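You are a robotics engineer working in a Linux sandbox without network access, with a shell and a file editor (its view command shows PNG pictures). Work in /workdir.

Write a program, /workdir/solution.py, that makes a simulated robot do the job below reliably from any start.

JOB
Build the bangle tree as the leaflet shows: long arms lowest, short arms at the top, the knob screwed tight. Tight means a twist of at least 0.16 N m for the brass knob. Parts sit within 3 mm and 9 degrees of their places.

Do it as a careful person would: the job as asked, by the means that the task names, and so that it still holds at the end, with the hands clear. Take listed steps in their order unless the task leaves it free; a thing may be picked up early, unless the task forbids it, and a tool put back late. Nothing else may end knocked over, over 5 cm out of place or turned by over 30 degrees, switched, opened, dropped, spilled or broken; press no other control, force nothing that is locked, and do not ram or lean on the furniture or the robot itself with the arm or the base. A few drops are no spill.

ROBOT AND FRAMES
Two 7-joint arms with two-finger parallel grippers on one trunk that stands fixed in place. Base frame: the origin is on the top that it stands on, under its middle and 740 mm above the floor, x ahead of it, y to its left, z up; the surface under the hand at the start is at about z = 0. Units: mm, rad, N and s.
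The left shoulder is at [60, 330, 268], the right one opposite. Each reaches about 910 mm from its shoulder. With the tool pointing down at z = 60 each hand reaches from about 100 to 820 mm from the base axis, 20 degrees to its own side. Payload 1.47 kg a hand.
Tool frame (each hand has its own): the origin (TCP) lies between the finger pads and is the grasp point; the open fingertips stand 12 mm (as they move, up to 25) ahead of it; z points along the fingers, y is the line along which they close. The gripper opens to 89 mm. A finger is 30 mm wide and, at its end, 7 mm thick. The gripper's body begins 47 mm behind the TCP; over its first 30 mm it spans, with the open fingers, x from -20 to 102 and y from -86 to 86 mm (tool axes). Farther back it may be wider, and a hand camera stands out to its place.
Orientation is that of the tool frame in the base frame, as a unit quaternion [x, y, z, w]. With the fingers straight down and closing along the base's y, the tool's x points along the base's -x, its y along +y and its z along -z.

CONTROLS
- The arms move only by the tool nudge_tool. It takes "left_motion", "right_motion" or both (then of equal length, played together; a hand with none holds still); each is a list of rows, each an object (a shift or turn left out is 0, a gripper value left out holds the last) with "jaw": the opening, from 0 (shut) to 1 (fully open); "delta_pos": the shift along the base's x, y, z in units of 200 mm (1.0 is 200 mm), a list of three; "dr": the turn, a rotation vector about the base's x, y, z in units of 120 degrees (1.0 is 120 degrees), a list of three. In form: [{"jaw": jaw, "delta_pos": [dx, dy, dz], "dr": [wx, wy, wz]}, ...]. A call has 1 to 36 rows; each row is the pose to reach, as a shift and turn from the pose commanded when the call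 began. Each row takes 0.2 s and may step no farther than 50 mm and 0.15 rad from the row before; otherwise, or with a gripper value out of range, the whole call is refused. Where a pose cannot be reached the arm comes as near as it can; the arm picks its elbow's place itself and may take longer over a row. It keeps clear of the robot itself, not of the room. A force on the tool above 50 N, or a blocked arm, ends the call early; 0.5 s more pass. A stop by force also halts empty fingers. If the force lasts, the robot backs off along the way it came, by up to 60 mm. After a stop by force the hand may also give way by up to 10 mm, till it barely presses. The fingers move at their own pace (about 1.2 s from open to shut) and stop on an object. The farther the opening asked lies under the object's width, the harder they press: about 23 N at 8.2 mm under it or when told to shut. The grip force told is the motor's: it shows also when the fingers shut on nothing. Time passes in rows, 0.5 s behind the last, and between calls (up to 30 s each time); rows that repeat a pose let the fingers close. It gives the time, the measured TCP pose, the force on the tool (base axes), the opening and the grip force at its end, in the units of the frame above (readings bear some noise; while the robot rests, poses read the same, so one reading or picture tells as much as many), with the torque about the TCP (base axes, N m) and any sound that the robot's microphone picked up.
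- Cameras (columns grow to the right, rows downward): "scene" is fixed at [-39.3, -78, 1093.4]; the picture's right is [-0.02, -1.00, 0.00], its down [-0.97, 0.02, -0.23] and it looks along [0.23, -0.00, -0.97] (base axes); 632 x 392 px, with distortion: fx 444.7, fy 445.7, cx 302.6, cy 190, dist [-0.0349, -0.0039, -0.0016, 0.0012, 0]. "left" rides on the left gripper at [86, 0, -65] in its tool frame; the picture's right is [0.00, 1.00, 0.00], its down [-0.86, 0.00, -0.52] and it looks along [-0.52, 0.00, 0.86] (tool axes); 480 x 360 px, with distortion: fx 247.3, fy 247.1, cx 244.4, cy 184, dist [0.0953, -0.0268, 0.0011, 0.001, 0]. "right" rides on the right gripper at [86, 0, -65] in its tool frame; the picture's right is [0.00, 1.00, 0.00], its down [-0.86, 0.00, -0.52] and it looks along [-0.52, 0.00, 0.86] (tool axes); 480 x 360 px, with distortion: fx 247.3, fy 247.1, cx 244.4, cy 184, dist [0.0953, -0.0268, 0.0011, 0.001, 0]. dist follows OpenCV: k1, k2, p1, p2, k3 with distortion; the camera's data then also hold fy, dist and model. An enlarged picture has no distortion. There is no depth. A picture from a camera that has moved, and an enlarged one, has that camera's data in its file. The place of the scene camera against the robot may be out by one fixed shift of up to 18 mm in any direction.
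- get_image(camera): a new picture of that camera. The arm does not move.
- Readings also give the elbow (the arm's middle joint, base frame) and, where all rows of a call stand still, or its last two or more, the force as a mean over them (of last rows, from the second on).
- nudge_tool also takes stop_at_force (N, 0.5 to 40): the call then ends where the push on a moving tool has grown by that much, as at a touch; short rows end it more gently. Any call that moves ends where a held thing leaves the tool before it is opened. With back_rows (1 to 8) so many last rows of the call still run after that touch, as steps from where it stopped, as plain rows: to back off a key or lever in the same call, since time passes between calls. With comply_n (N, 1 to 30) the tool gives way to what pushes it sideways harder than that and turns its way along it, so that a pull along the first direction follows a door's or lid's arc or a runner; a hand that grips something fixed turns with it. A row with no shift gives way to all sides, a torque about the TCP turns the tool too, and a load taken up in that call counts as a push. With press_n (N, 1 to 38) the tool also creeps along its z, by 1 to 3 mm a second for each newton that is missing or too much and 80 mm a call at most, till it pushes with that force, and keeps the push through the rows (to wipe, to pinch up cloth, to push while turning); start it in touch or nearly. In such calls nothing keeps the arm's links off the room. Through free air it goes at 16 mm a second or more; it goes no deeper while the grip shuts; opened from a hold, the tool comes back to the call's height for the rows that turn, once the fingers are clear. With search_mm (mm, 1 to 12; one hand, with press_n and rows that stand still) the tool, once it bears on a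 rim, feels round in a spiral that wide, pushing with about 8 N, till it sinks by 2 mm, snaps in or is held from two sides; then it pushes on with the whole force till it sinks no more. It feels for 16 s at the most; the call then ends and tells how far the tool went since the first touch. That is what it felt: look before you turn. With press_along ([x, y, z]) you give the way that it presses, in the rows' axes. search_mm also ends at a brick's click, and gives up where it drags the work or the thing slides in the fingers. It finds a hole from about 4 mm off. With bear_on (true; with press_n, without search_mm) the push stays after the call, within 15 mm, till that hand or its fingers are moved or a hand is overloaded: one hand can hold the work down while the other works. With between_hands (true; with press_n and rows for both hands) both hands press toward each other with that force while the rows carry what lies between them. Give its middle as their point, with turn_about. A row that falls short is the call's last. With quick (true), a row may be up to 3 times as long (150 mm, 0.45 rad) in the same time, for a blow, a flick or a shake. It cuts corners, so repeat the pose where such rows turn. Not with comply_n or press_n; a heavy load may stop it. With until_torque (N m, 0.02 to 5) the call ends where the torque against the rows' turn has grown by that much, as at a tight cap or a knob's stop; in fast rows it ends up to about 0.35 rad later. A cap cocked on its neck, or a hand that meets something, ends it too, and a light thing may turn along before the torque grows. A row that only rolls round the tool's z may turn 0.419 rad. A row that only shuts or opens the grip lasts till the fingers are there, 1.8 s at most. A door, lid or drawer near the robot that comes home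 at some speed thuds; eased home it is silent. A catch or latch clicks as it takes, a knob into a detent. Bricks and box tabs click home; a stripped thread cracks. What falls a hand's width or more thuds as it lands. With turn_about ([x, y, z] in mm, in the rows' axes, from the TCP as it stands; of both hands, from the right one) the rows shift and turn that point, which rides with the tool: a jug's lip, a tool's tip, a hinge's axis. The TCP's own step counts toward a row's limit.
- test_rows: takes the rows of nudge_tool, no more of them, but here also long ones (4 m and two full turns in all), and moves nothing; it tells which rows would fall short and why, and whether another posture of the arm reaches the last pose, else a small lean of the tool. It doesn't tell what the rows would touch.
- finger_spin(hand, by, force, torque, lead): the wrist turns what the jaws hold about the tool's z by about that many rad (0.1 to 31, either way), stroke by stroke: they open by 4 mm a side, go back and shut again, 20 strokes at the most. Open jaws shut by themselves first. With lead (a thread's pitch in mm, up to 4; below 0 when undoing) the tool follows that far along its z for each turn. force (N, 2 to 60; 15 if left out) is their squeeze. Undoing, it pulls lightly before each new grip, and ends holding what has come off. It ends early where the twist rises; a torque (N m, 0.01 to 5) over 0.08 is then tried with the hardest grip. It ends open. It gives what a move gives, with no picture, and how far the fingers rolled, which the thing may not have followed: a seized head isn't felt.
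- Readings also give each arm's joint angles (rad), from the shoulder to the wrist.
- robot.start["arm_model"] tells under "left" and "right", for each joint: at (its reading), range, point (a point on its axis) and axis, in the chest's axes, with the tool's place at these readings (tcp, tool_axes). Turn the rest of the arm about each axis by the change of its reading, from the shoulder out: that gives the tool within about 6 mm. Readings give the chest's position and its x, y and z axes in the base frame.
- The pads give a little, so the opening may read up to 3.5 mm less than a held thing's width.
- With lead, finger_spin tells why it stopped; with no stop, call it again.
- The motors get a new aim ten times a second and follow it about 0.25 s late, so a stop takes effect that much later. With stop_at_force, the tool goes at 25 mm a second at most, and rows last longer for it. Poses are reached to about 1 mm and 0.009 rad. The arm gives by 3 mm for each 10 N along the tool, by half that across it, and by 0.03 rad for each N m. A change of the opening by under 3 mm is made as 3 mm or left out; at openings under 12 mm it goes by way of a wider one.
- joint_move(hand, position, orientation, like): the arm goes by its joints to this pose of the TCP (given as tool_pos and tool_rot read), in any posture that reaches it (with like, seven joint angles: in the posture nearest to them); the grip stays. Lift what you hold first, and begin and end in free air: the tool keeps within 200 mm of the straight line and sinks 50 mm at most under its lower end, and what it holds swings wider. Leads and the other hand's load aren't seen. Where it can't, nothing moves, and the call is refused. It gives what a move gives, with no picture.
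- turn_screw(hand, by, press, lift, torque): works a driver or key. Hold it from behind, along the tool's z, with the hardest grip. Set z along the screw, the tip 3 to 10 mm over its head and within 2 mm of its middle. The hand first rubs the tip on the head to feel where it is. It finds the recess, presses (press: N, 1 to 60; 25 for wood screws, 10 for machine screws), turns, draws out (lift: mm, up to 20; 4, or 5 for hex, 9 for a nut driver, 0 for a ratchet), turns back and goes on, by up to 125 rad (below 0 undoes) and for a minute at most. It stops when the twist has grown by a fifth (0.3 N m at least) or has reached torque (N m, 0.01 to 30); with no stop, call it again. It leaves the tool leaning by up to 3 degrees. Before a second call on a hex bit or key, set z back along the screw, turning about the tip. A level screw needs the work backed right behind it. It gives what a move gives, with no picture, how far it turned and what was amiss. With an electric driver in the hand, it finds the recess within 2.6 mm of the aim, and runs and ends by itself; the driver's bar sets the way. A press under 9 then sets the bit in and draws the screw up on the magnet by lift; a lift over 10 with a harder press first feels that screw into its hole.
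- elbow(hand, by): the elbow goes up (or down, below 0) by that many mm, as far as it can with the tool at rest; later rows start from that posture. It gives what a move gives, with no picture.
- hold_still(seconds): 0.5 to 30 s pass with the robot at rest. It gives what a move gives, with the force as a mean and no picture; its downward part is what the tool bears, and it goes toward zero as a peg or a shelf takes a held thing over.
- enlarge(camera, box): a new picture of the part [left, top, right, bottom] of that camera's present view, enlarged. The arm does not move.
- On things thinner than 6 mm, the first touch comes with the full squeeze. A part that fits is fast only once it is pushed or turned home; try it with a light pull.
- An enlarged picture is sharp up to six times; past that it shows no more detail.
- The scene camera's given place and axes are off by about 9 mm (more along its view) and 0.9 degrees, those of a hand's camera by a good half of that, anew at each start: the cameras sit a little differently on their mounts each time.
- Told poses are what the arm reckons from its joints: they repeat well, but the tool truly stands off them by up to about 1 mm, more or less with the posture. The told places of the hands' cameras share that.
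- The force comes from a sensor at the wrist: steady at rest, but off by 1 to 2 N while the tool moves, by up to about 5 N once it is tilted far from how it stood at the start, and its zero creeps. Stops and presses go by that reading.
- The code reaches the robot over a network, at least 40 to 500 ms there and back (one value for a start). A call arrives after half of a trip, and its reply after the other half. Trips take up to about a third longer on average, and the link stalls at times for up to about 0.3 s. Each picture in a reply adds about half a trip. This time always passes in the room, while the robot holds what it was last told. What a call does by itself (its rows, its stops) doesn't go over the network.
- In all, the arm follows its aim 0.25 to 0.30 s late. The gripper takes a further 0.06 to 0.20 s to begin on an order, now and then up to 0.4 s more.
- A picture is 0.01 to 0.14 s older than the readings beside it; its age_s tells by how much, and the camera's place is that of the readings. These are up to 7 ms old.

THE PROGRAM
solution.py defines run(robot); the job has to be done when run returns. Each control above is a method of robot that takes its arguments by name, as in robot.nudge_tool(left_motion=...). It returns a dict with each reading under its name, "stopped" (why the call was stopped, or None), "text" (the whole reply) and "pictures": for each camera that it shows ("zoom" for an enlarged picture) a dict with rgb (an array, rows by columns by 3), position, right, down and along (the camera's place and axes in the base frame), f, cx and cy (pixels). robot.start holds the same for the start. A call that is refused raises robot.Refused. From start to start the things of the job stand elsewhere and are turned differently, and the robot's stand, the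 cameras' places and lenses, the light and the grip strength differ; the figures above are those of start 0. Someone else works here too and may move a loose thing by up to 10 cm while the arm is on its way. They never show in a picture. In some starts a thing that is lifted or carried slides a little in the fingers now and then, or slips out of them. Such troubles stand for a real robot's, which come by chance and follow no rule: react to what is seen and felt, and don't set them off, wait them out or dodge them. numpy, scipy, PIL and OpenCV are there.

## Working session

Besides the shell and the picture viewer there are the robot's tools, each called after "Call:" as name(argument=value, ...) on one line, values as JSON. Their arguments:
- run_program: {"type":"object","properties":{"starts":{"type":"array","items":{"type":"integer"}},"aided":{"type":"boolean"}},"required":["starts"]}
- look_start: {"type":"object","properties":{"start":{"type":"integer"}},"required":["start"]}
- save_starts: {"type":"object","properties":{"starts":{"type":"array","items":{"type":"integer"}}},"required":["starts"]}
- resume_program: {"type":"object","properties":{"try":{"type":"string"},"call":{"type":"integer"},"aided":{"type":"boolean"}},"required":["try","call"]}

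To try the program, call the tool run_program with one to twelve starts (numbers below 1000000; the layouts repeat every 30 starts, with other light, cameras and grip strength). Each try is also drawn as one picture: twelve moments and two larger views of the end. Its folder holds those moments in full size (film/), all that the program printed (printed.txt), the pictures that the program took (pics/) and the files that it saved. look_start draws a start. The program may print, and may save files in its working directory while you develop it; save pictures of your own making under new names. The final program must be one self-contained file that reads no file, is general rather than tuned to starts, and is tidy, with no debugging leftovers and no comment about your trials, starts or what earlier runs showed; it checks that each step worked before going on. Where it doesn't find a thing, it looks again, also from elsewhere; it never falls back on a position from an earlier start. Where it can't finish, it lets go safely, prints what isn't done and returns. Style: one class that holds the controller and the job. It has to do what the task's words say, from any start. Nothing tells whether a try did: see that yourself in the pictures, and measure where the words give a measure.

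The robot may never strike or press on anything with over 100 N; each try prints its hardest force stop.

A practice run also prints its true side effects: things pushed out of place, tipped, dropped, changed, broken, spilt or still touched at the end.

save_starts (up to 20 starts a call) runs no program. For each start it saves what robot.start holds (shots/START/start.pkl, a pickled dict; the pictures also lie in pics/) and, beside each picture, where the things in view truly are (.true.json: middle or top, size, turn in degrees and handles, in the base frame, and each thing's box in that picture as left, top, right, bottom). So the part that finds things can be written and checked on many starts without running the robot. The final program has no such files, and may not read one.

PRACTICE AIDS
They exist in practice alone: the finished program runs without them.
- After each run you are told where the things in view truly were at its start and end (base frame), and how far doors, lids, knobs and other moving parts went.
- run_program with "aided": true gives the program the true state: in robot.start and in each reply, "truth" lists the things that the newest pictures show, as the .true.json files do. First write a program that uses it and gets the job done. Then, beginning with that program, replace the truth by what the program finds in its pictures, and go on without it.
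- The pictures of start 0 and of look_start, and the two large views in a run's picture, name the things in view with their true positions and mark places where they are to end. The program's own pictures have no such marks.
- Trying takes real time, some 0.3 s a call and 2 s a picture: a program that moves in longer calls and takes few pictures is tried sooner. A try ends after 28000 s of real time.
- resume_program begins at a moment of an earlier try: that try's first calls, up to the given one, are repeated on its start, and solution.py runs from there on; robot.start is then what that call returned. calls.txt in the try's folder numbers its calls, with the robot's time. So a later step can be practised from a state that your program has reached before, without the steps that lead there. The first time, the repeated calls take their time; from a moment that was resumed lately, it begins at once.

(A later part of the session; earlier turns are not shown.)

Call:
run_program(starts=[37,38,42,43,46,33,34,36,49,59,39,50])

```text
start 37: the program ran to its end; ended at 2178 s after 1326 calls; force stops 0; side effects: none; picture: runs/034_start37/film.png
truly, at the start (base frame, mm): marble foot middle [261.0, -346.0, 98.0], turned -39.0 degrees; pin dish middle [402.0, -542.0, 20.0], turned 90.0 degrees; pale hub middle [390.0, -717.0, 11.0], turned 167.0 degrees; long arm middle [453.0, -272.0, 14.0], turned -122.0 degrees; long arm middle [408.0, -174.0, 14.0], turned 13.0 degrees; long arm middle [483.0, -101.0, 14.0], turned -179.0 degrees; long arm middle [434.0, -52.0, 14.0], turned -7.0 degrees; spool middle [96.0, -700.0, 16.0], turned 6.0 degrees; medium arm middle [482.0, -2.0, 14.0], turned -4.0 degrees; medium arm middle [608.0, 28.0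, 14.0], turned 2.0 degrees; medium arm middle [181.0, -199.0, 14.0], turned 8.0 degrees; medium arm middle [154.0, -120.0, 14.0], turned 85.0 degrees; spool middle [421.0, -399.0, 16.0], turned 177.0 degrees; pale hub middle [296.0, -730.0, 11.0], turned -93.0 degrees; short arm middle [264.0, -152.0, 14.0], turned -12.0 degrees; short arm middle [228.0, -47.0, 14.0], turned 5.0 degrees
truly, at the end (base frame, mm): marble foot middle [344.0, -503.0, 98.0], turned -84.0 degrees; pin dish middle [344.0, -502.0, 36.0], turned -69.0 degrees; pale hub middle [344.0, -503.0, 67.0], turned -173.0 degrees; long arm middle [281.0, -511.0, 73.0], turned -173.0 degrees; long arm middle [352.0, -566.0, 73.0], turned -83.0 degrees; long arm middle [337.0, -441.0, 73.0], turned 97.0 degrees; long arm middle [407.0, -497.0, 73.0], turned 6.0 degrees; spool middle [345.0, -503.0, 148.0], turned -2.0 degrees; dark hub middle [344.0, -503.0, 121.0], turned -130.0 degrees; medium arm middle [385.0, -537.0, 127.0], turned -40.0 degrees; medium arm middle [379.0, -462.0, 127.0], turned 50.0 degrees; medium arm middle [303.0, -468.0, 127.0], turned 139.0 degrees; medium arm middle [309.0, -544.0, 127.0], turned -130.0 degrees; spool middle [344.0, -502.0, 94.0], turned -178.0 degrees; pale hub middle [345.0, -503.0, 175.0], turned -174.0 degrees; short arm middle [349.0, -547.0, 181.0], turned -84.0 degrees
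Setback: the foot isn't where it was
Setback: the dark hub doesn't go into its place
Setback: the right hand didn't get there: stopped in row 16 (right hand): the held thing left the tool; the commanded pose is now the measured one
The tree is built and its knob is tight.

start 38: the program ran to its end; ended at 1431 s after 1095 calls; force stops 0; side effects: none; picture: runs/034_start38/film.png
truly, at the start (base frame, mm): marble foot middle [231.0, -461.0, 98.0], turned 13.0 degrees; pin dish middle [418.0, -672.0, 20.0], turned -78.0 degrees; pale hub middle [199.0, -814.0, 11.0], turned -80.0 degrees; long arm middle [399.0, -353.0, 14.0], turned -31.0 degrees; long arm middle [396.0, -260.0, 14.0], turned 24.0 degrees; long arm middle [360.0, -195.0, 14.0], turned -2.0 degrees; long arm middle [403.0, -153.0, 14.0], turned 0.0 degrees; spool middle [517.0, -806.0, 16.0], turned -109.0 degrees; dark hub middle [57.0, -606.0, 11.0], turned 73.0 degrees; medium arm middle [406.0, -113.0, 14.0], turned -5.0 degrees; medium arm middle [493.0, -21.0, 14.0], turned 71.0 degrees; medium arm middle [190.0, -292.0, 14.0], turned 22.0 degrees; medium arm middle [232.0, -243.0, 14.0], turned -3.0 degrees; spool middle [262.0, -672.0, 16.0], turned 158.0 degrees; pale hub middle [333.0, -809.0, 11.0], turned -121.0 degrees; short arm middle [217.0, -194.0, 14.0], turned 180.0 degrees
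truly, at the end (base frame, mm): marble foot middle [260.0, -592.0, 98.0], turned -17.0 degrees; pin dish middle [261.0, -592.0, 36.0], turned -80.0 degrees; pale hub middle [260.0, -592.0, 67.0], turned -17.0 degrees; long arm middle [321.0, -611.0, 73.0], turned -17.0 degrees; long arm middle [242.0, -653.0, 73.0], turned -107.0 degrees; long arm middle [200.0, -574.0, 73.0], turned 163.0 degrees; long arm middle [279.0, -532.0, 73.0], turned 73.0 degrees; spool middle [260.0, -593.0, 148.0], turned 172.0 degrees; dark hub middle [260.0, -592.0, 121.0], turned 28.0 degrees; medium arm middle [286.0, -639.0, 127.0], turned -62.0 degrees; medium arm middle [213.0, -618.0, 127.0], turned -152.0 degrees; medium arm middle [235.0, -545.0, 127.0], turned 118.0 degrees; medium arm middle [308.0, -567.0, 127.0], turned 28.0 degrees; spool middle [260.0, -592.0, 94.0], turned -173.0 degrees; pale hub middle [260.0, -592.0, 175.0], turned -107.0 degrees; short arm middle [273.0, -550.0, 181.0], turned 73.0 degrees
Setback: the long arm isn't where it was
Setback: the right hand would fall short
The tree is built and its knob is tight.

start 42: the program ran to its end; ended at 1397 s after 1101 calls; force stops 0; side effects: none; picture: runs/034_start42/film.png
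truly, at the start (base frame, mm): marble foot middle [338.0, -360.0, 98.0], turned 54.0 degrees; pin dish middle [440.0, -545.0, 20.0], turned 90.0 degrees; pale hub middle [171.0, -441.0, 11.0], turned -5.0 degrees; long arm middle [388.0, -190.0, 14.0], turned 12.0 degrees; long arm middle [403.0, -141.0, 14.0], turned 0.0 degrees; long arm middle [493.0, -99.0, 14.0], turned -6.0 degrees; long arm middle [362.0, -18.0, 14.0], turned -5.0 degrees; spool middle [214.0, -733.0, 16.0], turned 79.0 degrees; dark hub middle [138.0, -668.0, 11.0], turned -82.0 degrees; medium arm middle [621.0, -61.0, 14.0], turned 65.0 degrees; medium arm middle [520.0, -17.0, 14.0], turned -28.0 degrees; medium arm middle [247.0, -219.0, 14.0], turned -170.0 degrees; medium arm middle [308.0, -106.0, 14.0], turned -118.0 degrees; spool middle [314.0, -515.0, 16.0], turned -130.0 degrees; pale hub middle [151.0, -532.0, 11.0], turned 130.0 degrees; short arm middle [122.0, -218.0, 14.0], turned -5.0 degrees
truly, at the end (base frame, mm): marble foot middle [369.0, -411.0, 98.0], turned 29.0 degrees; pin dish middle [368.0, -410.0, 36.0], turned 112.0 degrees; pale hub middle [369.0, -411.0, 175.0], turned 28.0 degrees; long arm middle [424.0, -380.0, 73.0], turned 29.0 degrees; long arm middle [400.0, -466.0, 73.0], turned -61.0 degrees; long arm middle [339.0, -356.0, 73.0], turned 119.0 degrees; long arm middle [314.0, -441.0, 73.0], turned -151.0 degrees; spool middle [370.0, -411.0, 148.0], turned 122.0 degrees; dark hub middle [369.0, -411.0, 121.0], turned -16.0 degrees; medium arm middle [385.0, -360.0, 127.0], turned 74.0 degrees; medium arm middle [421.0, -426.0, 127.0], turned -16.0 degrees; medium arm middle [355.0, -463.0, 127.0], turned -106.0 degrees; medium arm middle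 [318.0, -396.0, 127.0], turned 164.0 degrees; spool middle [369.0, -411.0, 94.0], turned -160.0 degrees; pale hub middle [369.0, -411.0, 67.0], turned -151.0 degrees; short arm middle [330.0, -432.0, 181.0], turned -152.0 degrees
Setback: the medium arm isn't where it was
Setback: the right hand would fall short
The tree is built and its knob is tight.

start 43: the program ran to its end; ended at 1502 s after 1153 calls; force stops 0; side effects: none; picture: runs/034_start43/film.png
truly, at the start (base frame, mm): marble foot middle [202.0, -490.0, 98.0], turned 86.0 degrees; pin dish middle [368.0, -244.0, 20.0], turned -128.0 degrees; long arm middle [372.0, -86.0, 14.0], turned 0.0 degrees; long arm middle [420.0, -45.0, 14.0], turned -8.0 degrees; long arm middle [454.0, 6.0, 14.0], turned -5.0 degrees; long arm middle [296.0, 45.0, 14.0], turned 5.0 degrees; spool middle [373.0, -540.0, 16.0], turned -40.0 degrees; dark hub middle [192.0, -645.0, 11.0], turned 21.0 degrees; medium arm middle [413.0, 57.0, 14.0], turned 2.0 degrees; medium arm middle [474.0, 150.0, 14.0], turned -159.0 degrees; medium arm middle [178.0, -109.0, 14.0], turned 26.0 degrees; medium arm middle [32.0, -131.0, 14.0], turned -168.0 degrees; spool middle [308.0, -649.0, 16.0], turned -54.0 degrees; short arm middle [267.0, -94.0, 14.0], turned -89.0 degrees; short arm middle [114.0, 21.0, 14.0], turned 35.0 degrees; short arm middle [232.0, 123.0, 14.0], turned 90.0 degrees
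truly, at the end (base frame, mm): marble foot middle [344.0, -512.0, 98.0], turned 97.0 degrees; pin dish middle [344.0, -512.0, 36.0], turned 103.0 degrees; pale hub middle [344.0, -512.0, 67.0], turned 98.0 degrees; long arm middle [353.0, -574.0, 73.0], turned -82.0 degrees; long arm middle [336.0, -449.0, 73.0], turned 98.0 degrees; long arm middle [407.0, -503.0, 73.0], turned 8.0 degrees; long arm middle [282.0, -520.0, 73.0], turned -172.0 degrees; spool middle [345.0, -512.0, 94.0], turned 147.0 degrees; dark hub middle [345.0, -512.0, 121.0], turned -128.0 degrees; medium arm middle [387.0, -545.0, 127.0], turned -39.0 degrees; medium arm middle [303.0, -478.0, 127.0], turned 142.0 degrees; medium arm middle [378.0, -470.0, 127.0], turned 52.0 degrees; medium arm middle [311.0, -554.0, 127.0], turned -128.0 degrees; spool middle [344.0, -512.0, 148.0], turned -1.0 degrees; pale hub middle [344.0, -512.0, 175.0], turned 7.0 degrees; short arm middle [338.0, -468.0, 181.0], turned 97.0 degrees
Setback: the medium arm isn't where it was
Setback: the right hand would fall short
The tree is built and its knob is tight.

start 46: the program ran to its end; ended at 1442 s after 1162 calls; force stops 0; side effects: none; picture: runs/034_start46/film.png
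truly, at the start (base frame, mm): marble foot middle [361.0, -140.0, 98.0], turned 174.0 degrees; pin dish middle [403.0, -356.0, 20.0], turned 65.0 degrees; pale hub middle [178.0, -139.0, 11.0], turned -76.0 degrees; long arm middle [457.0, 29.0, 14.0], turned -79.0 degrees; long arm middle [421.0, 112.0, 14.0], turned 0.0 degrees; long arm middle [495.0, 156.0, 14.0], turned -4.0 degrees; long arm middle [420.0, 197.0, 14.0], turned 1.0 degrees; spool middle [348.0, 7.0, 16.0], turned -12.0 degrees; dark hub middle [198.0, -242.0, 11.0], turned -57.0 degrees; medium arm middle [355.0, 287.0, 14.0], turned 98.0 degrees; medium arm middle [559.0, 254.0, 14.0], turned 65.0 degrees; medium arm middle [236.0, 45.0, 14.0], turned 1.0 degrees; medium arm middle [139.0, -4.0, 14.0], turned -5.0 degrees; spool middle [91.0, -238.0, 16.0], turned -80.0 degrees; pale hub middle [267.0, -439.0, 11.0], turned 107.0 degrees; short arm middle [285.0, 125.0, 14.0], turned 36.0 degrees
truly, at the end (base frame, mm): marble foot middle [360.0, -140.0, 98.0], turned 174.0 degrees; pin dish middle [360.0, -140.0, 36.0], turned -1.0 degrees; pale hub middle [360.0, -140.0, 175.0], turned 175.0 degrees; long arm middle [423.0, -145.0, 73.0], turned -5.0 degrees; long arm middle [365.0, -77.0, 73.0], turned 85.0 degrees; long arm middle [297.0, -135.0, 73.0], turned 175.0 degrees; long arm middle [355.0, -203.0, 73.0], turned -95.0 degrees; spool middle [360.0, -140.0, 94.0], turned -118.0 degrees; dark hub middle [360.0, -140.0, 121.0], turned 40.0 degrees; medium arm middle [326.0, -99.0, 127.0], turned 129.0 degrees; medium arm middle [319.0, -175.0, 127.0], turned -140.0 degrees; medium arm middle [395.0, -181.0, 127.0], turned -50.0 degrees; medium arm middle [402.0, -106.0, 127.0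], turned 39.0 degrees; spool middle [360.0, -140.0, 148.0], turned -88.0 degrees; pale hub middle [360.0, -140.0, 67.0], turned 175.0 degrees; short arm middle [404.0, -144.0, 181.0], turned -5.0 degrees
Setback: the right hand didn't get there: stopped in row 6 (right hand): the held thing left the tool; the commanded pose is now the measured one
Setback: the long arm has shifted in the fingers
Setback: the short arm has shifted in the fingers
The tree is built and its knob is tight.

start 33: the program ran to its end; ended at 1705 s after 1124 calls; force stops 0; side effects: none; picture: runs/034_start33/film.png
truly, at the start (base frame, mm): marble foot middle [230.0, -365.0, 98.0], turned -63.0 degrees; pin dish middle [370.0, -614.0, 20.0], turned 102.0 degrees; pale hub middle [47.0, -553.0, 11.0], turned -175.0 degrees; long arm middle [361.0, -372.0, 14.0], turned 82.0 degrees; long arm middle [306.0, -201.0, 14.0], turned -1.0 degrees; long arm middle [281.0, -146.0, 14.0], turned -177.0 degrees; long arm middle [512.0, -108.0, 14.0], turned -19.0 degrees; spool middle [404.0, -484.0, 16.0], turned -83.0 degrees; dark hub middle [192.0, -540.0, 11.0], turned -34.0 degrees; medium arm middle [354.0, -102.0, 14.0], turned -8.0 degrees; medium arm middle [343.0, -28.0, 14.0], turned 92.0 degrees; medium arm middle [160.0, -237.0, 14.0], turned 3.0 degrees; medium arm middle [157.0, -195.0, 14.0], turned 1.0 degrees; spool middle [143.0, -731.0, 16.0], turned 86.0 degrees; pale hub middle [343.0, -752.0, 11.0], turned 62.0 degrees; short arm middle [107.0, -128.0, 14.0], turned 154.0 degrees
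truly, at the end (base frame, mm): marble foot middle [222.0, -626.0, 98.0], turned -112.0 degrees; pin dish middle [222.0, -625.0, 36.0], turned 60.0 degrees; pale hub middle [222.0, -626.0, 175.0], turned -111.0 degrees; long arm middle [199.0, -685.0, 73.0], turned -112.0 degrees; long arm middle [281.0, -649.0, 73.0], turned -22.0 degrees; long arm middle [246.0, -568.0, 73.0], turned 68.0 degrees; long arm middle [164.0, -603.0, 73.0], turned 158.0 degrees; spool middle [222.0, -626.0, 148.0], turned -104.0 degrees; dark hub middle [223.0, -626.0, 121.0], turned 24.0 degrees; medium arm middle [244.0, -675.0, 127.0], turned -67.0 degrees; medium arm middle [201.0, -577.0, 127.0], turned 114.0 degrees; medium arm middle [174.0, -647.0, 127.0], turned -156.0 degrees; medium arm middle [272.0, -604.0, 127.0], turned 23.0 degrees; spool middle [223.0, -626.0, 94.0], turned 64.0 degrees; pale hub middle [223.0, -626.0, 67.0], turned 158.0 degrees; short arm middle [181.0, -610.0, 181.0], turned 159.0 degrees
Setback: the long arm has shifted in the fingers
The tree is built and its knob is tight.

start 34: the program ran to its end; ended at 1512 s after 1130 calls; force stops 0; side effects: none; picture: runs/034_start34/film.png
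truly, at the start (base frame, mm): marble foot middle [277.0, 30.0, 98.0], turned -3.0 degrees; pin dish middle [397.0, -138.0, 20.0], turned -177.0 degrees; pale hub middle [121.0, 89.0, 11.0], turned -85.0 degrees; long arm middle [428.0, 175.0, 14.0], turned -102.0 degrees; long arm middle [321.0, 212.0, 14.0], turned 1.0 degrees; long arm middle [404.0, 293.0, 14.0], turned -7.0 degrees; long arm middle [354.0, 344.0, 14.0], turned -174.0 degrees; spool middle [417.0, -21.0, 16.0], turned 145.0 degrees; dark hub middle [454.0, -271.0, 11.0], turned -180.0 degrees; medium arm middle [488.0, 360.0, 14.0], turned 29.0 degrees; medium arm middle [503.0, 470.0, 14.0], turned 17.0 degrees; medium arm middle [119.0, 193.0, 14.0], turned -13.0 degrees; medium arm middle [196.0, 263.0, 14.0], turned 176.0 degrees; spool middle [218.0, -191.0, 16.0], turned -51.0 degrees; pale hub middle [246.0, -332.0, 11.0], turned -59.0 degrees; short arm middle [310.0, 415.0, 14.0], turned 168.0 degrees
truly, at the end (base frame, mm): marble foot middle [277.0, 30.0, 98.0], turned -3.0 degrees; pin dish middle [276.0, 31.0, 36.0], turned -147.0 degrees; pale hub middle [276.0, 30.0, 175.0], turned -3.0 degrees; long arm middle [214.0, 34.0, 73.0], turned 177.0 degrees; long arm middle [340.0, 27.0, 73.0], turned -3.0 degrees; long arm middle [274.0, -33.0, 73.0], turned -93.0 degrees; long arm middle [281.0, 93.0, 73.0], turned 87.0 degrees; spool middle [277.0, 29.0, 94.0], turned -173.0 degrees; dark hub middle [276.0, 30.0, 121.0], turned -139.0 degrees; medium arm middle [312.0, -10.0, 127.0], turned -48.0 degrees; medium arm middle [236.0, -6.0, 127.0], turned -139.0 degrees; medium arm middle [316.0, 66.0, 127.0], turned 41.0 degrees; medium arm middle [241.0, 70.0, 127.0], turned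 131.0 degrees; spool middle [277.0, 31.0, 148.0], turned -70.0 degrees; pale hub middle [277.0, 30.0, 67.0], turned -3.0 degrees; short arm middle [274.0, -14.0, 181.0], turned -93.0 degrees
Setback: the short arm has shifted in the fingers
Setback: the short arm has shifted in the fingers
The tree is built and its knob is tight.

start 36: the program ran to its end; ended at 1542 s after 1103 calls; force stops 0; side effects: none; picture: runs/034_start36/film.png
truly, at the start (base frame, mm): marble foot middle [331.0, -56.0, 98.0], turned -92.0 degrees; pin dish middle [446.0, -209.0, 20.0], turned 0.0 degrees; long arm middle [302.0, 72.0, 14.0], turned -159.0 degrees; long arm middle [246.0, 148.0, 14.0], turned -10.0 degrees; long arm middle [402.0, 196.0, 14.0], turned -20.0 degrees; long arm middle [378.0, 255.0, 14.0], turned -2.0 degrees; spool middle [452.0, 1.0, 16.0], turned 91.0 degrees; dark hub middle [292.0, -210.0, 11.0], turned 28.0 degrees; medium arm middle [399.0, 295.0, 14.0], turned 1.0 degrees; medium arm middle [347.0, 353.0, 14.0], turned 22.0 degrees; medium arm middle [166.0, 39.0, 14.0], turned -130.0 degrees; medium arm middle [90.0, 161.0, 14.0], turned -129.0 degrees; spool middle [193.0, -320.0, 16.0], turned -113.0 degrees; pale hub middle [127.0, -88.0, 11.0], turned 53.0 degrees; short arm middle [226.0, 203.0, 14.0], turned 172.0 degrees; short arm middle [182.0, 257.0, 14.0], turned 4.0 degrees
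truly, at the end (base frame, mm): marble foot middle [331.0, -56.0, 98.0], turned -92.0 degrees; pin dish middle [330.0, -57.0, 36.0], turned 133.0 degrees; pale hub middle [331.0, -57.0, 175.0], turned 177.0 degrees; long arm middle [328.0, -120.0, 73.0], turned -93.0 degrees; long arm middle [394.0, -60.0, 73.0], turned -3.0 degrees; long arm middle [335.0, 6.0, 73.0], turned 87.0 degrees; long arm middle [268.0, -53.0, 73.0], turned 177.0 degrees; spool middle [331.0, -57.0, 94.0], turned 156.0 degrees; dark hub middle [331.0, -57.0, 121.0], turned 133.0 degrees; medium arm middle [367.0, -96.0, 127.0], turned -46.0 degrees; medium arm middle [370.0, -20.0, 127.0], turned 43.0 degrees; medium arm middle [292.0, -94.0, 127.0], turned -137.0 degrees; medium arm middle [294.0, -18.0, 127.0], turned 133.0 degrees; spool middle [331.0, -56.0, 148.0], turned -100.0 degrees; pale hub middle [331.0, -57.0, 67.0], turned 87.0 degrees; short arm middle [333.0, -13.0, 181.0], turned 87.0 degrees
Setback: the long arm has shifted in the fingers
The tree is built and its knob is tight.

start 49: the program ran to its end; ended at 1473 s after 1174 calls; force stops 0; side effects: none; picture: runs/034_start49/film.png
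truly, at the start (base frame, mm): marble foot middle [355.0, -328.0, 98.0], turned -14.0 degrees; pin dish middle [431.0, -503.0, 20.0], turned -89.0 degrees; pale hub middle [135.0, -471.0, 11.0], turned -160.0 degrees; long arm middle [229.0, -195.0, 14.0], turned 2.0 degrees; long arm middle [369.0, -162.0, 14.0], turned -5.0 degrees; long arm middle [440.0, -94.0, 14.0], turned 7.0 degrees; long arm middle [358.0, -50.0, 14.0], turned 5.0 degrees; spool middle [420.0, -610.0, 16.0], turned -15.0 degrees; dark hub middle [300.0, -533.0, 11.0], turned -111.0 degrees; medium arm middle [479.0, 5.0, 14.0], turned 1.0 degrees; medium arm middle [341.0, 55.0, 14.0], turned 78.0 degrees; medium arm middle [186.0, -265.0, 14.0], turned 159.0 degrees; medium arm middle [228.0, -143.0, 14.0], turned 15.0 degrees; spool middle [226.0, -703.0, 16.0], turned -59.0 degrees; pale hub middle [129.0, -595.0, 11.0], turned 133.0 degrees; short arm middle [39.0, -171.0, 14.0], turned 38.0 degrees
truly, at the end (base frame, mm): marble foot middle [354.0, -329.0, 98.0], turned -16.0 degrees; pin dish middle [354.0, -328.0, 36.0], turned -70.0 degrees; pale hub middle [355.0, -329.0, 175.0], turned -106.0 degrees; long arm middle [415.0, -347.0, 73.0], turned -16.0 degrees; long arm middle [372.0, -269.0, 73.0], turned 74.0 degrees; long arm middle [337.0, -390.0, 73.0], turned -106.0 degrees; long arm middle [294.0, -312.0, 73.0], turned 164.0 degrees; spool middle [355.0, -329.0, 148.0], turned -33.0 degrees; dark hub middle [355.0, -329.0, 121.0], turned 31.0 degrees; medium arm middle [401.0, -302.0, 127.0], turned 31.0 degrees; medium arm middle [309.0, -356.0, 127.0], turned -150.0 degrees; medium arm middle [327.0, -283.0, 127.0], turned 121.0 degrees; medium arm middle [382.0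, -375.0, 127.0], turned -59.0 degrees; spool middle [355.0, -329.0, 94.0], turned -19.0 degrees; pale hub middle [355.0, -329.0, 67.0], turned 164.0 degrees; short arm middle [312.0, -317.0, 181.0], turned 164.0 degrees
Setback: the long arm has shifted in the fingers
Setback: the long arm has shifted in the fingers
Setback: the right hand didn't get there: stopped in row 9 (right hand): the held thing left the tool; the commanded pose is now the measured one
The tree is built and its knob is tight.

start 59: the program ran to its end; ended at 1728 s after 1142 calls; force stops 0; side effects: none; picture: runs/034_start59/film.png
truly, at the start (base frame, mm): marble foot middle [427.0, 92.0, 98.0], turned 1.0 degrees; pin dish middle [440.0, -145.0, 20.0], turned 90.0 degrees; pale hub middle [263.0, 72.0, 11.0], turned 35.0 degrees; long arm middle [443.0, 208.0, 14.0], turned 7.0 degrees; long arm middle [426.0, 261.0, 14.0], turned -10.0 degrees; long arm middle [466.0, 328.0, 14.0], turned 17.0 degrees; long arm middle [335.0, 308.0, 14.0], turned -175.0 degrees; spool middle [220.0, -103.0, 16.0], turned 74.0 degrees; dark hub middle [184.0, -200.0, 11.0], turned 55.0 degrees; medium arm middle [355.0, 368.0, 14.0], turned 12.0 degrees; medium arm middle [473.0, 479.0, 14.0], turned -87.0 degrees; medium arm middle [306.0, 173.0, 14.0], turned -108.0 degrees; medium arm middle [173.0, 232.0, 14.0], turned -152.0 degrees; spool middle [180.0, -28.0, 16.0], turned 88.0 degrees; pale hub middle [289.0, -305.0, 11.0], turned 156.0 degrees; short arm middle [180.0, 300.0, 14.0], turned -17.0 degrees
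truly, at the end (base frame, mm): marble foot middle [375.0, 73.0, 98.0], turned -10.0 degrees; pin dish middle [375.0, 72.0, 36.0], turned 101.0 degrees; pale hub middle [375.0, 73.0, 175.0], turned 80.0 degrees; long arm middle [437.0, 63.0, 73.0], turned -10.0 degrees; long arm middle [313.0, 83.0, 73.0], turned 170.0 degrees; long arm middle [365.0, 11.0, 73.0], turned -100.0 degrees; long arm middle [386.0, 135.0, 73.0], turned 80.0 degrees; spool middle [375.0, 73.0, 148.0], turned 78.0 degrees; dark hub middle [375.0, 73.0, 121.0], turned 35.0 degrees; medium arm middle [406.0, 29.0, 127.0], turned -55.0 degrees; medium arm middle [345.0, 118.0, 127.0], turned 125.0 degrees; medium arm middle [331.0, 43.0, 127.0], turned -145.0 degrees; medium arm middle [419.0, 104.0, 127.0], turned 35.0 degrees; spool middle [375.0, 73.0, 94.0], turned 78.0 degrees; pale hub middle [375.0, 73.0, 67.0], turned 80.0 degrees; short arm middle [367.0, 30.0, 181.0], turned -100.0 degrees
Setback: the foot isn't where it was
The tree is built and its knob is tight.

start 39: the program ran to its end; ended at 1459 s after 1115 calls; force stops 0; side effects: none; picture: runs/034_start39/film.png
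truly, at the start (base frame, mm): marble foot middle [217.0, -345.0, 98.0], turned 15.0 degrees; pin dish middle [383.0, -537.0, 20.0], turned -132.0 degrees; pale hub middle [428.0, -343.0, 11.0], turned 177.0 degrees; long arm middle [397.0, -163.0, 14.0], turned -23.0 degrees; long arm middle [343.0, -263.0, 14.0], turned -87.0 degrees; long arm middle [357.0, -94.0, 14.0], turned 4.0 degrees; long arm middle [430.0, -45.0, 14.0], turned -2.0 degrees; spool middle [233.0, -498.0, 16.0], turned -78.0 degrees; dark hub middle [154.0, -510.0, 11.0], turned 105.0 degrees; medium arm middle [453.0, 18.0, 14.0], turned 15.0 degrees; medium arm middle [377.0, 41.0, 14.0], turned 75.0 degrees; medium arm middle [61.0, -256.0, 14.0], turned -178.0 degrees; medium arm middle [99.0, -214.0, 14.0], turned 3.0 degrees; spool middle [429.0, -671.0, 16.0], turned 7.0 degrees; pale hub middle [214.0, -660.0, 11.0], turned -111.0 degrees; short arm middle [169.0, -127.0, 14.0], turned 35.0 degrees
truly, at the end (base frame, mm): marble foot middle [356.0, -455.0, 98.0], turned 19.0 degrees; pin dish middle [356.0, -455.0, 36.0], turned -99.0 degrees; pale hub middle [357.0, -455.0, 175.0], turned 109.0 degrees; long arm middle [336.0, -395.0, 73.0], turned 109.0 degrees; long arm middle [297.0, -475.0, 73.0], turned -161.0 degrees; long arm middle [377.0, -514.0, 73.0], turned -71.0 degrees; long arm middle [416.0, -434.0, 73.0], turned 19.0 degrees; spool middle [356.0, -455.0, 94.0], turned 179.0 degrees; dark hub middle [356.0, -455.0, 121.0], turned 153.0 degrees; medium arm middle [404.0, -479.0, 127.0], turned -27.0 degrees; medium arm middle [308.0, -431.0, 127.0], turned 153.0 degrees; medium arm middle [332.0, -503.0, 127.0], turned -117.0 degrees; medium arm middle [380.0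, -407.0, 127.0], turned 63.0 degrees; spool middle [356.0, -454.0, 148.0], turned 27.0 degrees; pale hub middle [357.0, -455.0, 67.0], turned -71.0 degrees; short arm middle [398.0, -440.0, 181.0], turned 19.0 degrees
Setback: the medium arm isn't where it was
The tree is built and its knob is tight.

start 50: the program ran to its end; ended at 1638 s after 1261 calls; force stops 0; side effects: none; picture: runs/034_start50/film.png
truly, at the start (base frame, mm): marble foot middle [278.0, -358.0, 98.0], turned -109.0 degrees; pin dish middle [424.0, -598.0, 20.0], turned 78.0 degrees; pale hub middle [310.0, -738.0, 11.0], turned -85.0 degrees; long arm middle [371.0, -222.0, 14.0], turned 1.0 degrees; long arm middle [428.0, -172.0, 14.0], turned 6.0 degrees; long arm middle [474.0, -99.0, 14.0], turned 4.0 degrees; long arm middle [342.0, -94.0, 14.0], turned 81.0 degrees; spool middle [269.0, -513.0, 16.0], turned 70.0 degrees; dark hub middle [172.0, -572.0, 11.0], turned -71.0 degrees; medium arm middle [383.0, -16.0, 14.0], turned -2.0 degrees; medium arm middle [348.0, 81.0, 14.0], turned 7.0 degrees; medium arm middle [230.0, -206.0, 14.0], turned 33.0 degrees; medium arm middle [191.0, -146.0, 14.0], turned -2.0 degrees; spool middle [456.0, -384.0, 16.0], turned 52.0 degrees; pale hub middle [65.0, -608.0, 11.0], turned -159.0 degrees; short arm middle [267.0, -66.0, 14.0], turned -41.0 degrees
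truly, at the end (base frame, mm): marble foot middle [359.0, -456.0, 98.0], turned -71.0 degrees; pin dish middle [358.0, -456.0, 36.0], turned 112.0 degrees; pale hub middle [359.0, -456.0, 175.0], turned 20.0 degrees; long arm middle [419.0, -436.0, 73.0], turned 18.0 degrees; long arm middle [299.0, -475.0, 73.0], turned -162.0 degrees; long arm middle [339.0, -396.0, 73.0], turned 109.0 degrees; long arm middle [379.0, -515.0, 73.0], turned -72.0 degrees; spool middle [359.0, -455.0, 148.0], turned 88.0 degrees; dark hub middle [359.0, -456.0, 121.0], turned -25.0 degrees; medium arm middle [407.0, -479.0, 127.0], turned -25.0 degrees; medium arm middle [310.0, -434.0, 127.0], turned 155.0 degrees; medium arm middle [381.0, -407.0, 127.0], turned 65.0 degrees; medium arm middle [336.0, -505.0, 127.0], turned -115.0 degrees; spool middle [359.0, -455.0, 94.0], turned 42.0 degrees; pale hub middle [359.0, -455.0, 67.0], turned -162.0 degrees; short arm middle [344.0, -414.0, 181.0], turned 110.0 degrees
Setback: the pale hub isn't where it was
Setback: the fingers met something at the long arm
Setback: the right hand didn't get there: stopped in row 10 (right hand): the held thing left the tool; the commanded pose is now the measured one
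The tree is built and its knob is tight.
```

```bash
cd /workdir; ls; cat dev/mk.sh; wc -l dev/src/*; ls runs 2>/dev/null | tail -5
```

```text
dev
pics
runs
shots
solution.py
start0
#!/bin/bash
cd /workdir; cat dev/src/*.py > solution.py
if [ "$1" != final ]; then cat dev/wrap.py >> solution.py; [ -n "$1" ] && cat "$1" >> solution.py; fi
python3 -c "import ast;ast.parse(open('/workdir/solution.py').read())"
   60 dev/src/a_geometry.py
  118 dev/src/b_shapes.py
  145 dev/src/c_fit.py
  269 dev/src/d_find.py
   87 dev/src/e_paths.py
  158 dev/src/f_room.py
 1033 dev/src/g_job.py
 1870 total
034_start43
034_start46
034_start49
034_start50
034_start59
```

```bash
cd /workdir; cat dev/s.sh; cat dev/l.sh; dev/s.sh 34 38
```

```text
#!/bin/bash
# s.sh run start : one line per step
f=$(printf "/workdir/runs/%03d_start%s/log.txt" $1 $2)
awk '/^STEP/{if(l)print l; l=$0; nr=0; sub(/^STEP /,"",l); sub(/ call /," c",l)} /^  plan/{s=$0; sub(/ take.*/,"",s); sub(/^  plan /,"",s); gsub(/cost /,"",s); l=l" |"s} /not in reach/{nr++; if(nr%5==1) l=l" ?"} /STOP|stopped in row/{l=l" s"} /^PRINT/{s=$0; sub(/PRINT (Setback: )?/,"",s); l=l" !!"s} END{print l}' $f | cut -c1-${W:-170}
#!/bin/bash
# l.sh run start [from-pattern] [lines]
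f=$(printf "/workdir/runs/%03d_start%s/log.txt" $1 $2)
grep -v "^        off" $f | sed -n "/${3:-^STEP}/,\$p" | sed 's/ \+/ /g; s/stopped in row/STOP/; s/([a-z]* hand): the force on the tool changed.*//; s/-0\.0\b/0/g; s/\b0\.0\b/0/g; s/0\.00/0/g; s/nudge //' | cut -c1-${W:-175} | head -${4:-100}
0 - t 0.0 c0
0 - t 124.6 c71 |spool right move 2.6 s |foot right move 0.8 s
0 dish t 189.2 c114 |dish right fit 2.7 s
1 pale hub t 236.4 c155 |pale hub right fit 1.6 s
2 long arm t 283.9 c196 |long arm right fit 1.8
3 long arm t 332.0 c245 |long arm right fit 1.8 s
4 long arm t 377.0 c294 |long arm right fit 4.0 s
5 long arm t 429.4 c347 |long arm right fit 4.2 !!the long arm isn't where it was
5 - t 470.6 c378
5 long arm t 470.6 c378 |long arm right fit 5.7
6 spool t 522.5 c427 |spool right fit 7.1
6 spool t 547.5 c433 |spool right fit 7.1 s
7 dark hub t 608.1 c474 |dark hub right fit 2.0 s
8 medium arm t 652.2 c515 |medium arm right fit 1.2
9 medium arm t 701.1 c564 |medium arm right fit 1.4
10 medium arm t 755.8 c613 |medium arm right fit 3.2
11 medium arm t 802.7 c662 |medium arm right move 7.1 s
11 medium arm t 836.2 c680 |medium arm right fit 1.9
12 spool t 885.2 c729 |spool right fit 7.0 s
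13 pale hub t 930.2 c770 |pale hub right fit 0.8 s
14 short arm t 973.1 c812 |short arm right fit 1.7
15 short arm t 1023.5 c862 |short arm right fit 3.5 s
16 short arm t 1070.7 c912 |short arm right fit 4.9
17 short arm t 1119.2 c962 ? |short arm right fit 6.1 !!the right hand would fall short
17 short arm t 1175.0 c997 |short arm right fit 6.3
18 knob t 1232.5 c1048 |knob right fit 2.8 s !!The tree is built and its knob is tight.
```

```bash
cd /workdir; for s in 37 42 43 50; do echo "== $s"; dev/s.sh 34 $s | grep -n '!!'; done; dev/l.sh 34 38 "STEP 17" 45
```

```text
== 37
2:0 - t 156.6 c71 |dish right move 2.8 s |spool right move 2.5 s |foot right move 1.0 s !!the foot isn't where it was
11:7 dark hub t 805.8 c477 |dark hub right fit 2.1 s s s s s s s s s s s s s s s s s s s s s s s s s s !!the dark hub doesn't go into its place s
17:11 medium arm t 1392.1 c896 |medium arm right fit 6.1 s s !!the right hand didn't get there: stopped in row 16 (right hand): the held thing left the tool; the commanded p
26:18 knob t 1930.1 c1263 |knob right fit 3.7 s s s !!The tree is built and its knob is tight.
== 42
13:10 medium arm t 657.2 c576 |medium arm right fit 2.8 !!the medium arm isn't where it was
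16:11 medium arm t 747.2 c658 |medium arm right fit 8.3 ? !!the right hand would fall short
27:18 knob t 1197.9 c1053 |knob right fit 2.5 s !!The tree is built and its knob is tight.
== 43
12:9 medium arm t 732.2 c578 |medium arm right fit 1.9 !!the medium arm isn't where it was
16:11 medium arm t 877.7 c710 ? |medium arm right fit 4.7 !!the right hand would fall short
25:18 knob t 1294.7 c1089 |knob right fit 2.5 s s s !!The tree is built and its knob is tight.
== 50
4:1 pale hub t 270.3 c176 |pale hub right fit 1.5 !!the pale hub isn't where it was ?
7:2 long arm t 364.6 c256 |long arm right fit 1.6 s !!the fingers met something at the long arm
25:16 short arm t 1170.8 c1022 |short arm right fit 2.5 s s !!the right hand didn't get there: stopped in row 10 (right hand): the held thing left the tool; the commanded po
33:18 knob t 1436.3 c1214 |knob right fit 2.5 s !!The tree is built and its knob is tight.
STEP 17 short arm t 1119.2 call 962
 not in reach r 14 [313.2 -598.6 195.2|-7.2 0 180.0] right hand would fall short: row 6, 7, 8, 10 (row 6: joint 1, 2 at its end (1 is at the shoulder); short by 15.0 mm and 0.
 t1122.9 r 9 [307.7 -609.2 400.0|-20.2 7.8 180.0] F [ 0.9 0.3 -0.2] M -0.14 o 17.3 j3 -2.2 j7 -0.9 e 538 
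 t1126.7 r joint 0 [31.5 -658.8 400.6|-95.0 0.1 -179.8] F [ 0.9 0.3 -0.2] M 0.07 o 17.3 j3 0 j7 0 e 553 
 plan short arm right fit cost 6.1 take [97.6 -133.7 27.2|114.0 0 180.0] give [313.2 -598.6 195.2|-7.2 0 180.0]
 t1127.9 r 1 [31.5 -658.8 400.8|-95.0 0.1 -179.8] F [ 0.9 0.3 -0.2] M 0.06 o 22.4 j3 0 j7 0 e 553 
 t1136.2 r 33 [96.8 -133.3 82.2|113.9 0 -180.0] F [ 1.1 0.7 -0.1] M -0.01 o 22.4 j3 0.4 j7 -0.9 e 496 
 fit [141] ['short arm'] share 0.98 n 163 (0.40 -0.01 0.71|0.01 -0.02 0.18) [100.3 -143.0 0.2|114.2 0 0]
 fit [141] ['short arm'] share 0.96 n 161 (-1.03 0.15 -1.13|0.01 -0.02 0.18) [100.3 -142.9 0.4|114.2 0 0]
 fit [141] ['short arm'] share 0.96 n 161 (-0.44 0.25 -0.15|0.01 -0.02 0.18) [100.3 -142.9 0.4|114.2 0 0]
 t1139.8 r 3 [96.5 -133.8 61.7|114.4 -0.1 -179.8] F [1. 0.4 0. ] M 0.02 o 22.4 j3 0.4 j7 -0.9 e 515 
 not in reach r 7 [96.5 -134.3 27.2|114.2 0 180.0] right hand would fall short: row 1, 2, 3, 4, 5, 6, 7 (row 1: the arm would meet the robot's body; short by 5.0 mm and 0 rad;
PRINT Setback: the right hand would fall short
 t1142.8 r 11 [96.1 -134.0 270.0|114.4 -0.1 -179.9] F [ 1.2 0.2 -0.2] M 0.06 o 22.4 j3 0.2 j7 -0.9 e 456 
 t1143.9 r 1 [96.1 -134.0 270.0|114.4 -0.1 -179.9] F [ 1.2 0.1 -0.2] M 0.08 o 14.3 j3 0.2 j7 -0.9 e 456 
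 t1152.1 r 36 [279.4 -556.8 239.7|-120.3 -31.0 -179.7] F [1.5 0. 1.1] M 0.04 o 14.3 j3 0.6 j7 1.6 e 522 
 fit [142] ['foot'] share 0.93 n 97 (-0.04 -0.10 0.13|-0.26 -0.03 0) [260.2 -592.0 0.1|-7.1 0 -0.3]
 t1155.2 r 3 [279.3 -556.6 259.6|-120.3 -30.9 -179.7] F [1.8 0.3 1.2] M 0.07 o 14.3 j3 0.6 j7 1.5 e 517 
 fit [143, 144] [] share 0.79 n 951 (0.37 -0.35 0.11|-0.07 -0.09 -0.09) [259.7 -591.5 0.1|-7.2 -0.1 -0.1]
 t1169.7 r 36 [262.3 -165.9 246.8|129.9 -31.0 179.8] F [ 0.5 0.6 -0.9] M 0.07 o 14.3 j3 -0.8 j7 -1.6 e 475 
 t1173.9 r 17 [116.3 -99.2 239.5|-119.7 -30.9 179.9] F [1.6 0. 1.4] M 0.01 o 14.3 j3 -0.8 j7 -2.6 e 536 
STEP 17 short arm t 1175.0 call 997
 plan short arm right fit cost 6.3 take [92.7 -129.3 30.4|-65.7 -15.0 180.0] give [318.9 -599.1 198.4|172.7 -15.0 180.0]
 t1177.9 r 1 [116.0 -99.0 239.2|-119.7 -30.9 179.9] F [ 1.5 -0.1 1.4] M 0.01 o 22.4 j3 -0.8 j7 -2.6 e 536 
 t1186.4 r 36 [204.4 -119.7 117.4|-9.6 -18.1 179.9] F [ 0.6 0.2 -0.6] M -0.09 o 22.4 j3 -0.1 j7 1.7 e 528 
 t1189.7 r 13 [92.9 -129.3 85.2|-65.7 -14.9 179.8] F [1.2 0. 0.5] M -0.10 o 22.4 j3 0.1 j7 2.7 e 549 
 fit [146] ['short arm'] share 0.97 n 148 (-0.16 0.11 0.96|-0.01 0 -0.03) [98.7 -142.8 0.5|114.3 0 0]
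 fit [146] ['short arm'] share 0.97 n 147 (0.23 -0.10 -0.64|-0.01 0 -0.04) [98.7 -142.9 0.9|114.3 0 0]
 fit [146] ['short arm'] share 0.97 n 148 (-0.13 0.63 0.07|-0.01 0 -0.04) [98.7 -142.8 0.6|114.3 0 0]
 t1192.8 r 3 [92.6 -128.5 65.5|-65.7 -14.9 179.9] F [1.2 0. 0.8] M -0.11 o 22.4 j3 0.2 j7 2.7 e 555 
 t1195.2 r 8 [92.2 -128.8 30.3|-65.7 -14.9 179.9] F [1.1 0. 0.3] M -0.07 o 22.4 j3 0.2 j7 2.8 e 564 
 fit [146, 147] ['short arm'] share 0.70 n 209 (0 -0.14 -0.65|-0.01 0.13 0.20) [98.8 -142.8 -0.2|114.5 0.1 0]
 t1198.0 r 1 [92.7 -128.8 30.3|-65.7 -14.9 179.9] F [1. 0.1 0.4] M -0.06 o 8.1 j3 0.2 j7 2.8 e 564 
 t1203.8 r 24 [317.3 -599.6 240.4|172.5 -14.9 -180.0] F [0.8 0.3 0.3] M 0.13 o 8.1 j3 -0.9 j7 2.8 e 561 
 fit [148] [] share 0.92 n 341 (0.77 -0.02 0.24|-0.11 -0.06 0.08) [260.5 -591.6 0.2|-7.2 -0.1 -0.1]
 t1206.4 r 1 [317.9 -599.2 238.4|172.6 -14.9 -179.9] F [1. 0.7 0.1] M 0.14 o 8.1 j3 -0.9 j7 2.8 e 561 
 t1208.0 r 4 [310.6 -653.6 239.1|172.6 -14.8 -179.9] F [1.1 0.2 0.2] M 0.16 o 8.1 j3 -1.0 j7 2.6 e 563 
 fit [149] ['short arm'] share 0.68 n 79 (-0.03 0.70 -0.01|-0.01 -0.08 0.07) [296.2 -651.3 208.4|-7.4 0.1 -0.1]
 t1211.1 r 5 [325.0 -544.7 238.3|172.7 -14.9 -179.8] F [ 0.4 0.6 -0.2] M 0.09 o 8.1 j3 -0.7 j7 2.9 e 556 
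 fit [150] ['short arm'] share 0.89 n 103 (-0.03 0.01 -0.01|0 -0.09 0.01) [309.3 -541.6 207.7|-7.4 0 -0.1]
 votes 149 [2. 0.]
 votes 150 [2. 0.]
 fit [149, 150] ['pale hub'] share 0.71 n 483 (0.51 -0.53 0.02|-0.02 0.01 -0.13) [260.3 -591.1 164.0|82.5 0 0]
 t1214.2 r 4 [318.9 -599.8 234.3|172.6 -15.0 -179.9] F [0.8 0.4 0. ] M 0.14 o 8.1 j3 -0.9 j7 2.7 e 561 
 t1215.5 r 3 [319.3 -599.5 221.1|172.6 -15.0 -179.9] F [ 1. 0.7 -0.1] M 0.17 o 8.1 j3 -0.9 j7 2.7 e 562 
```

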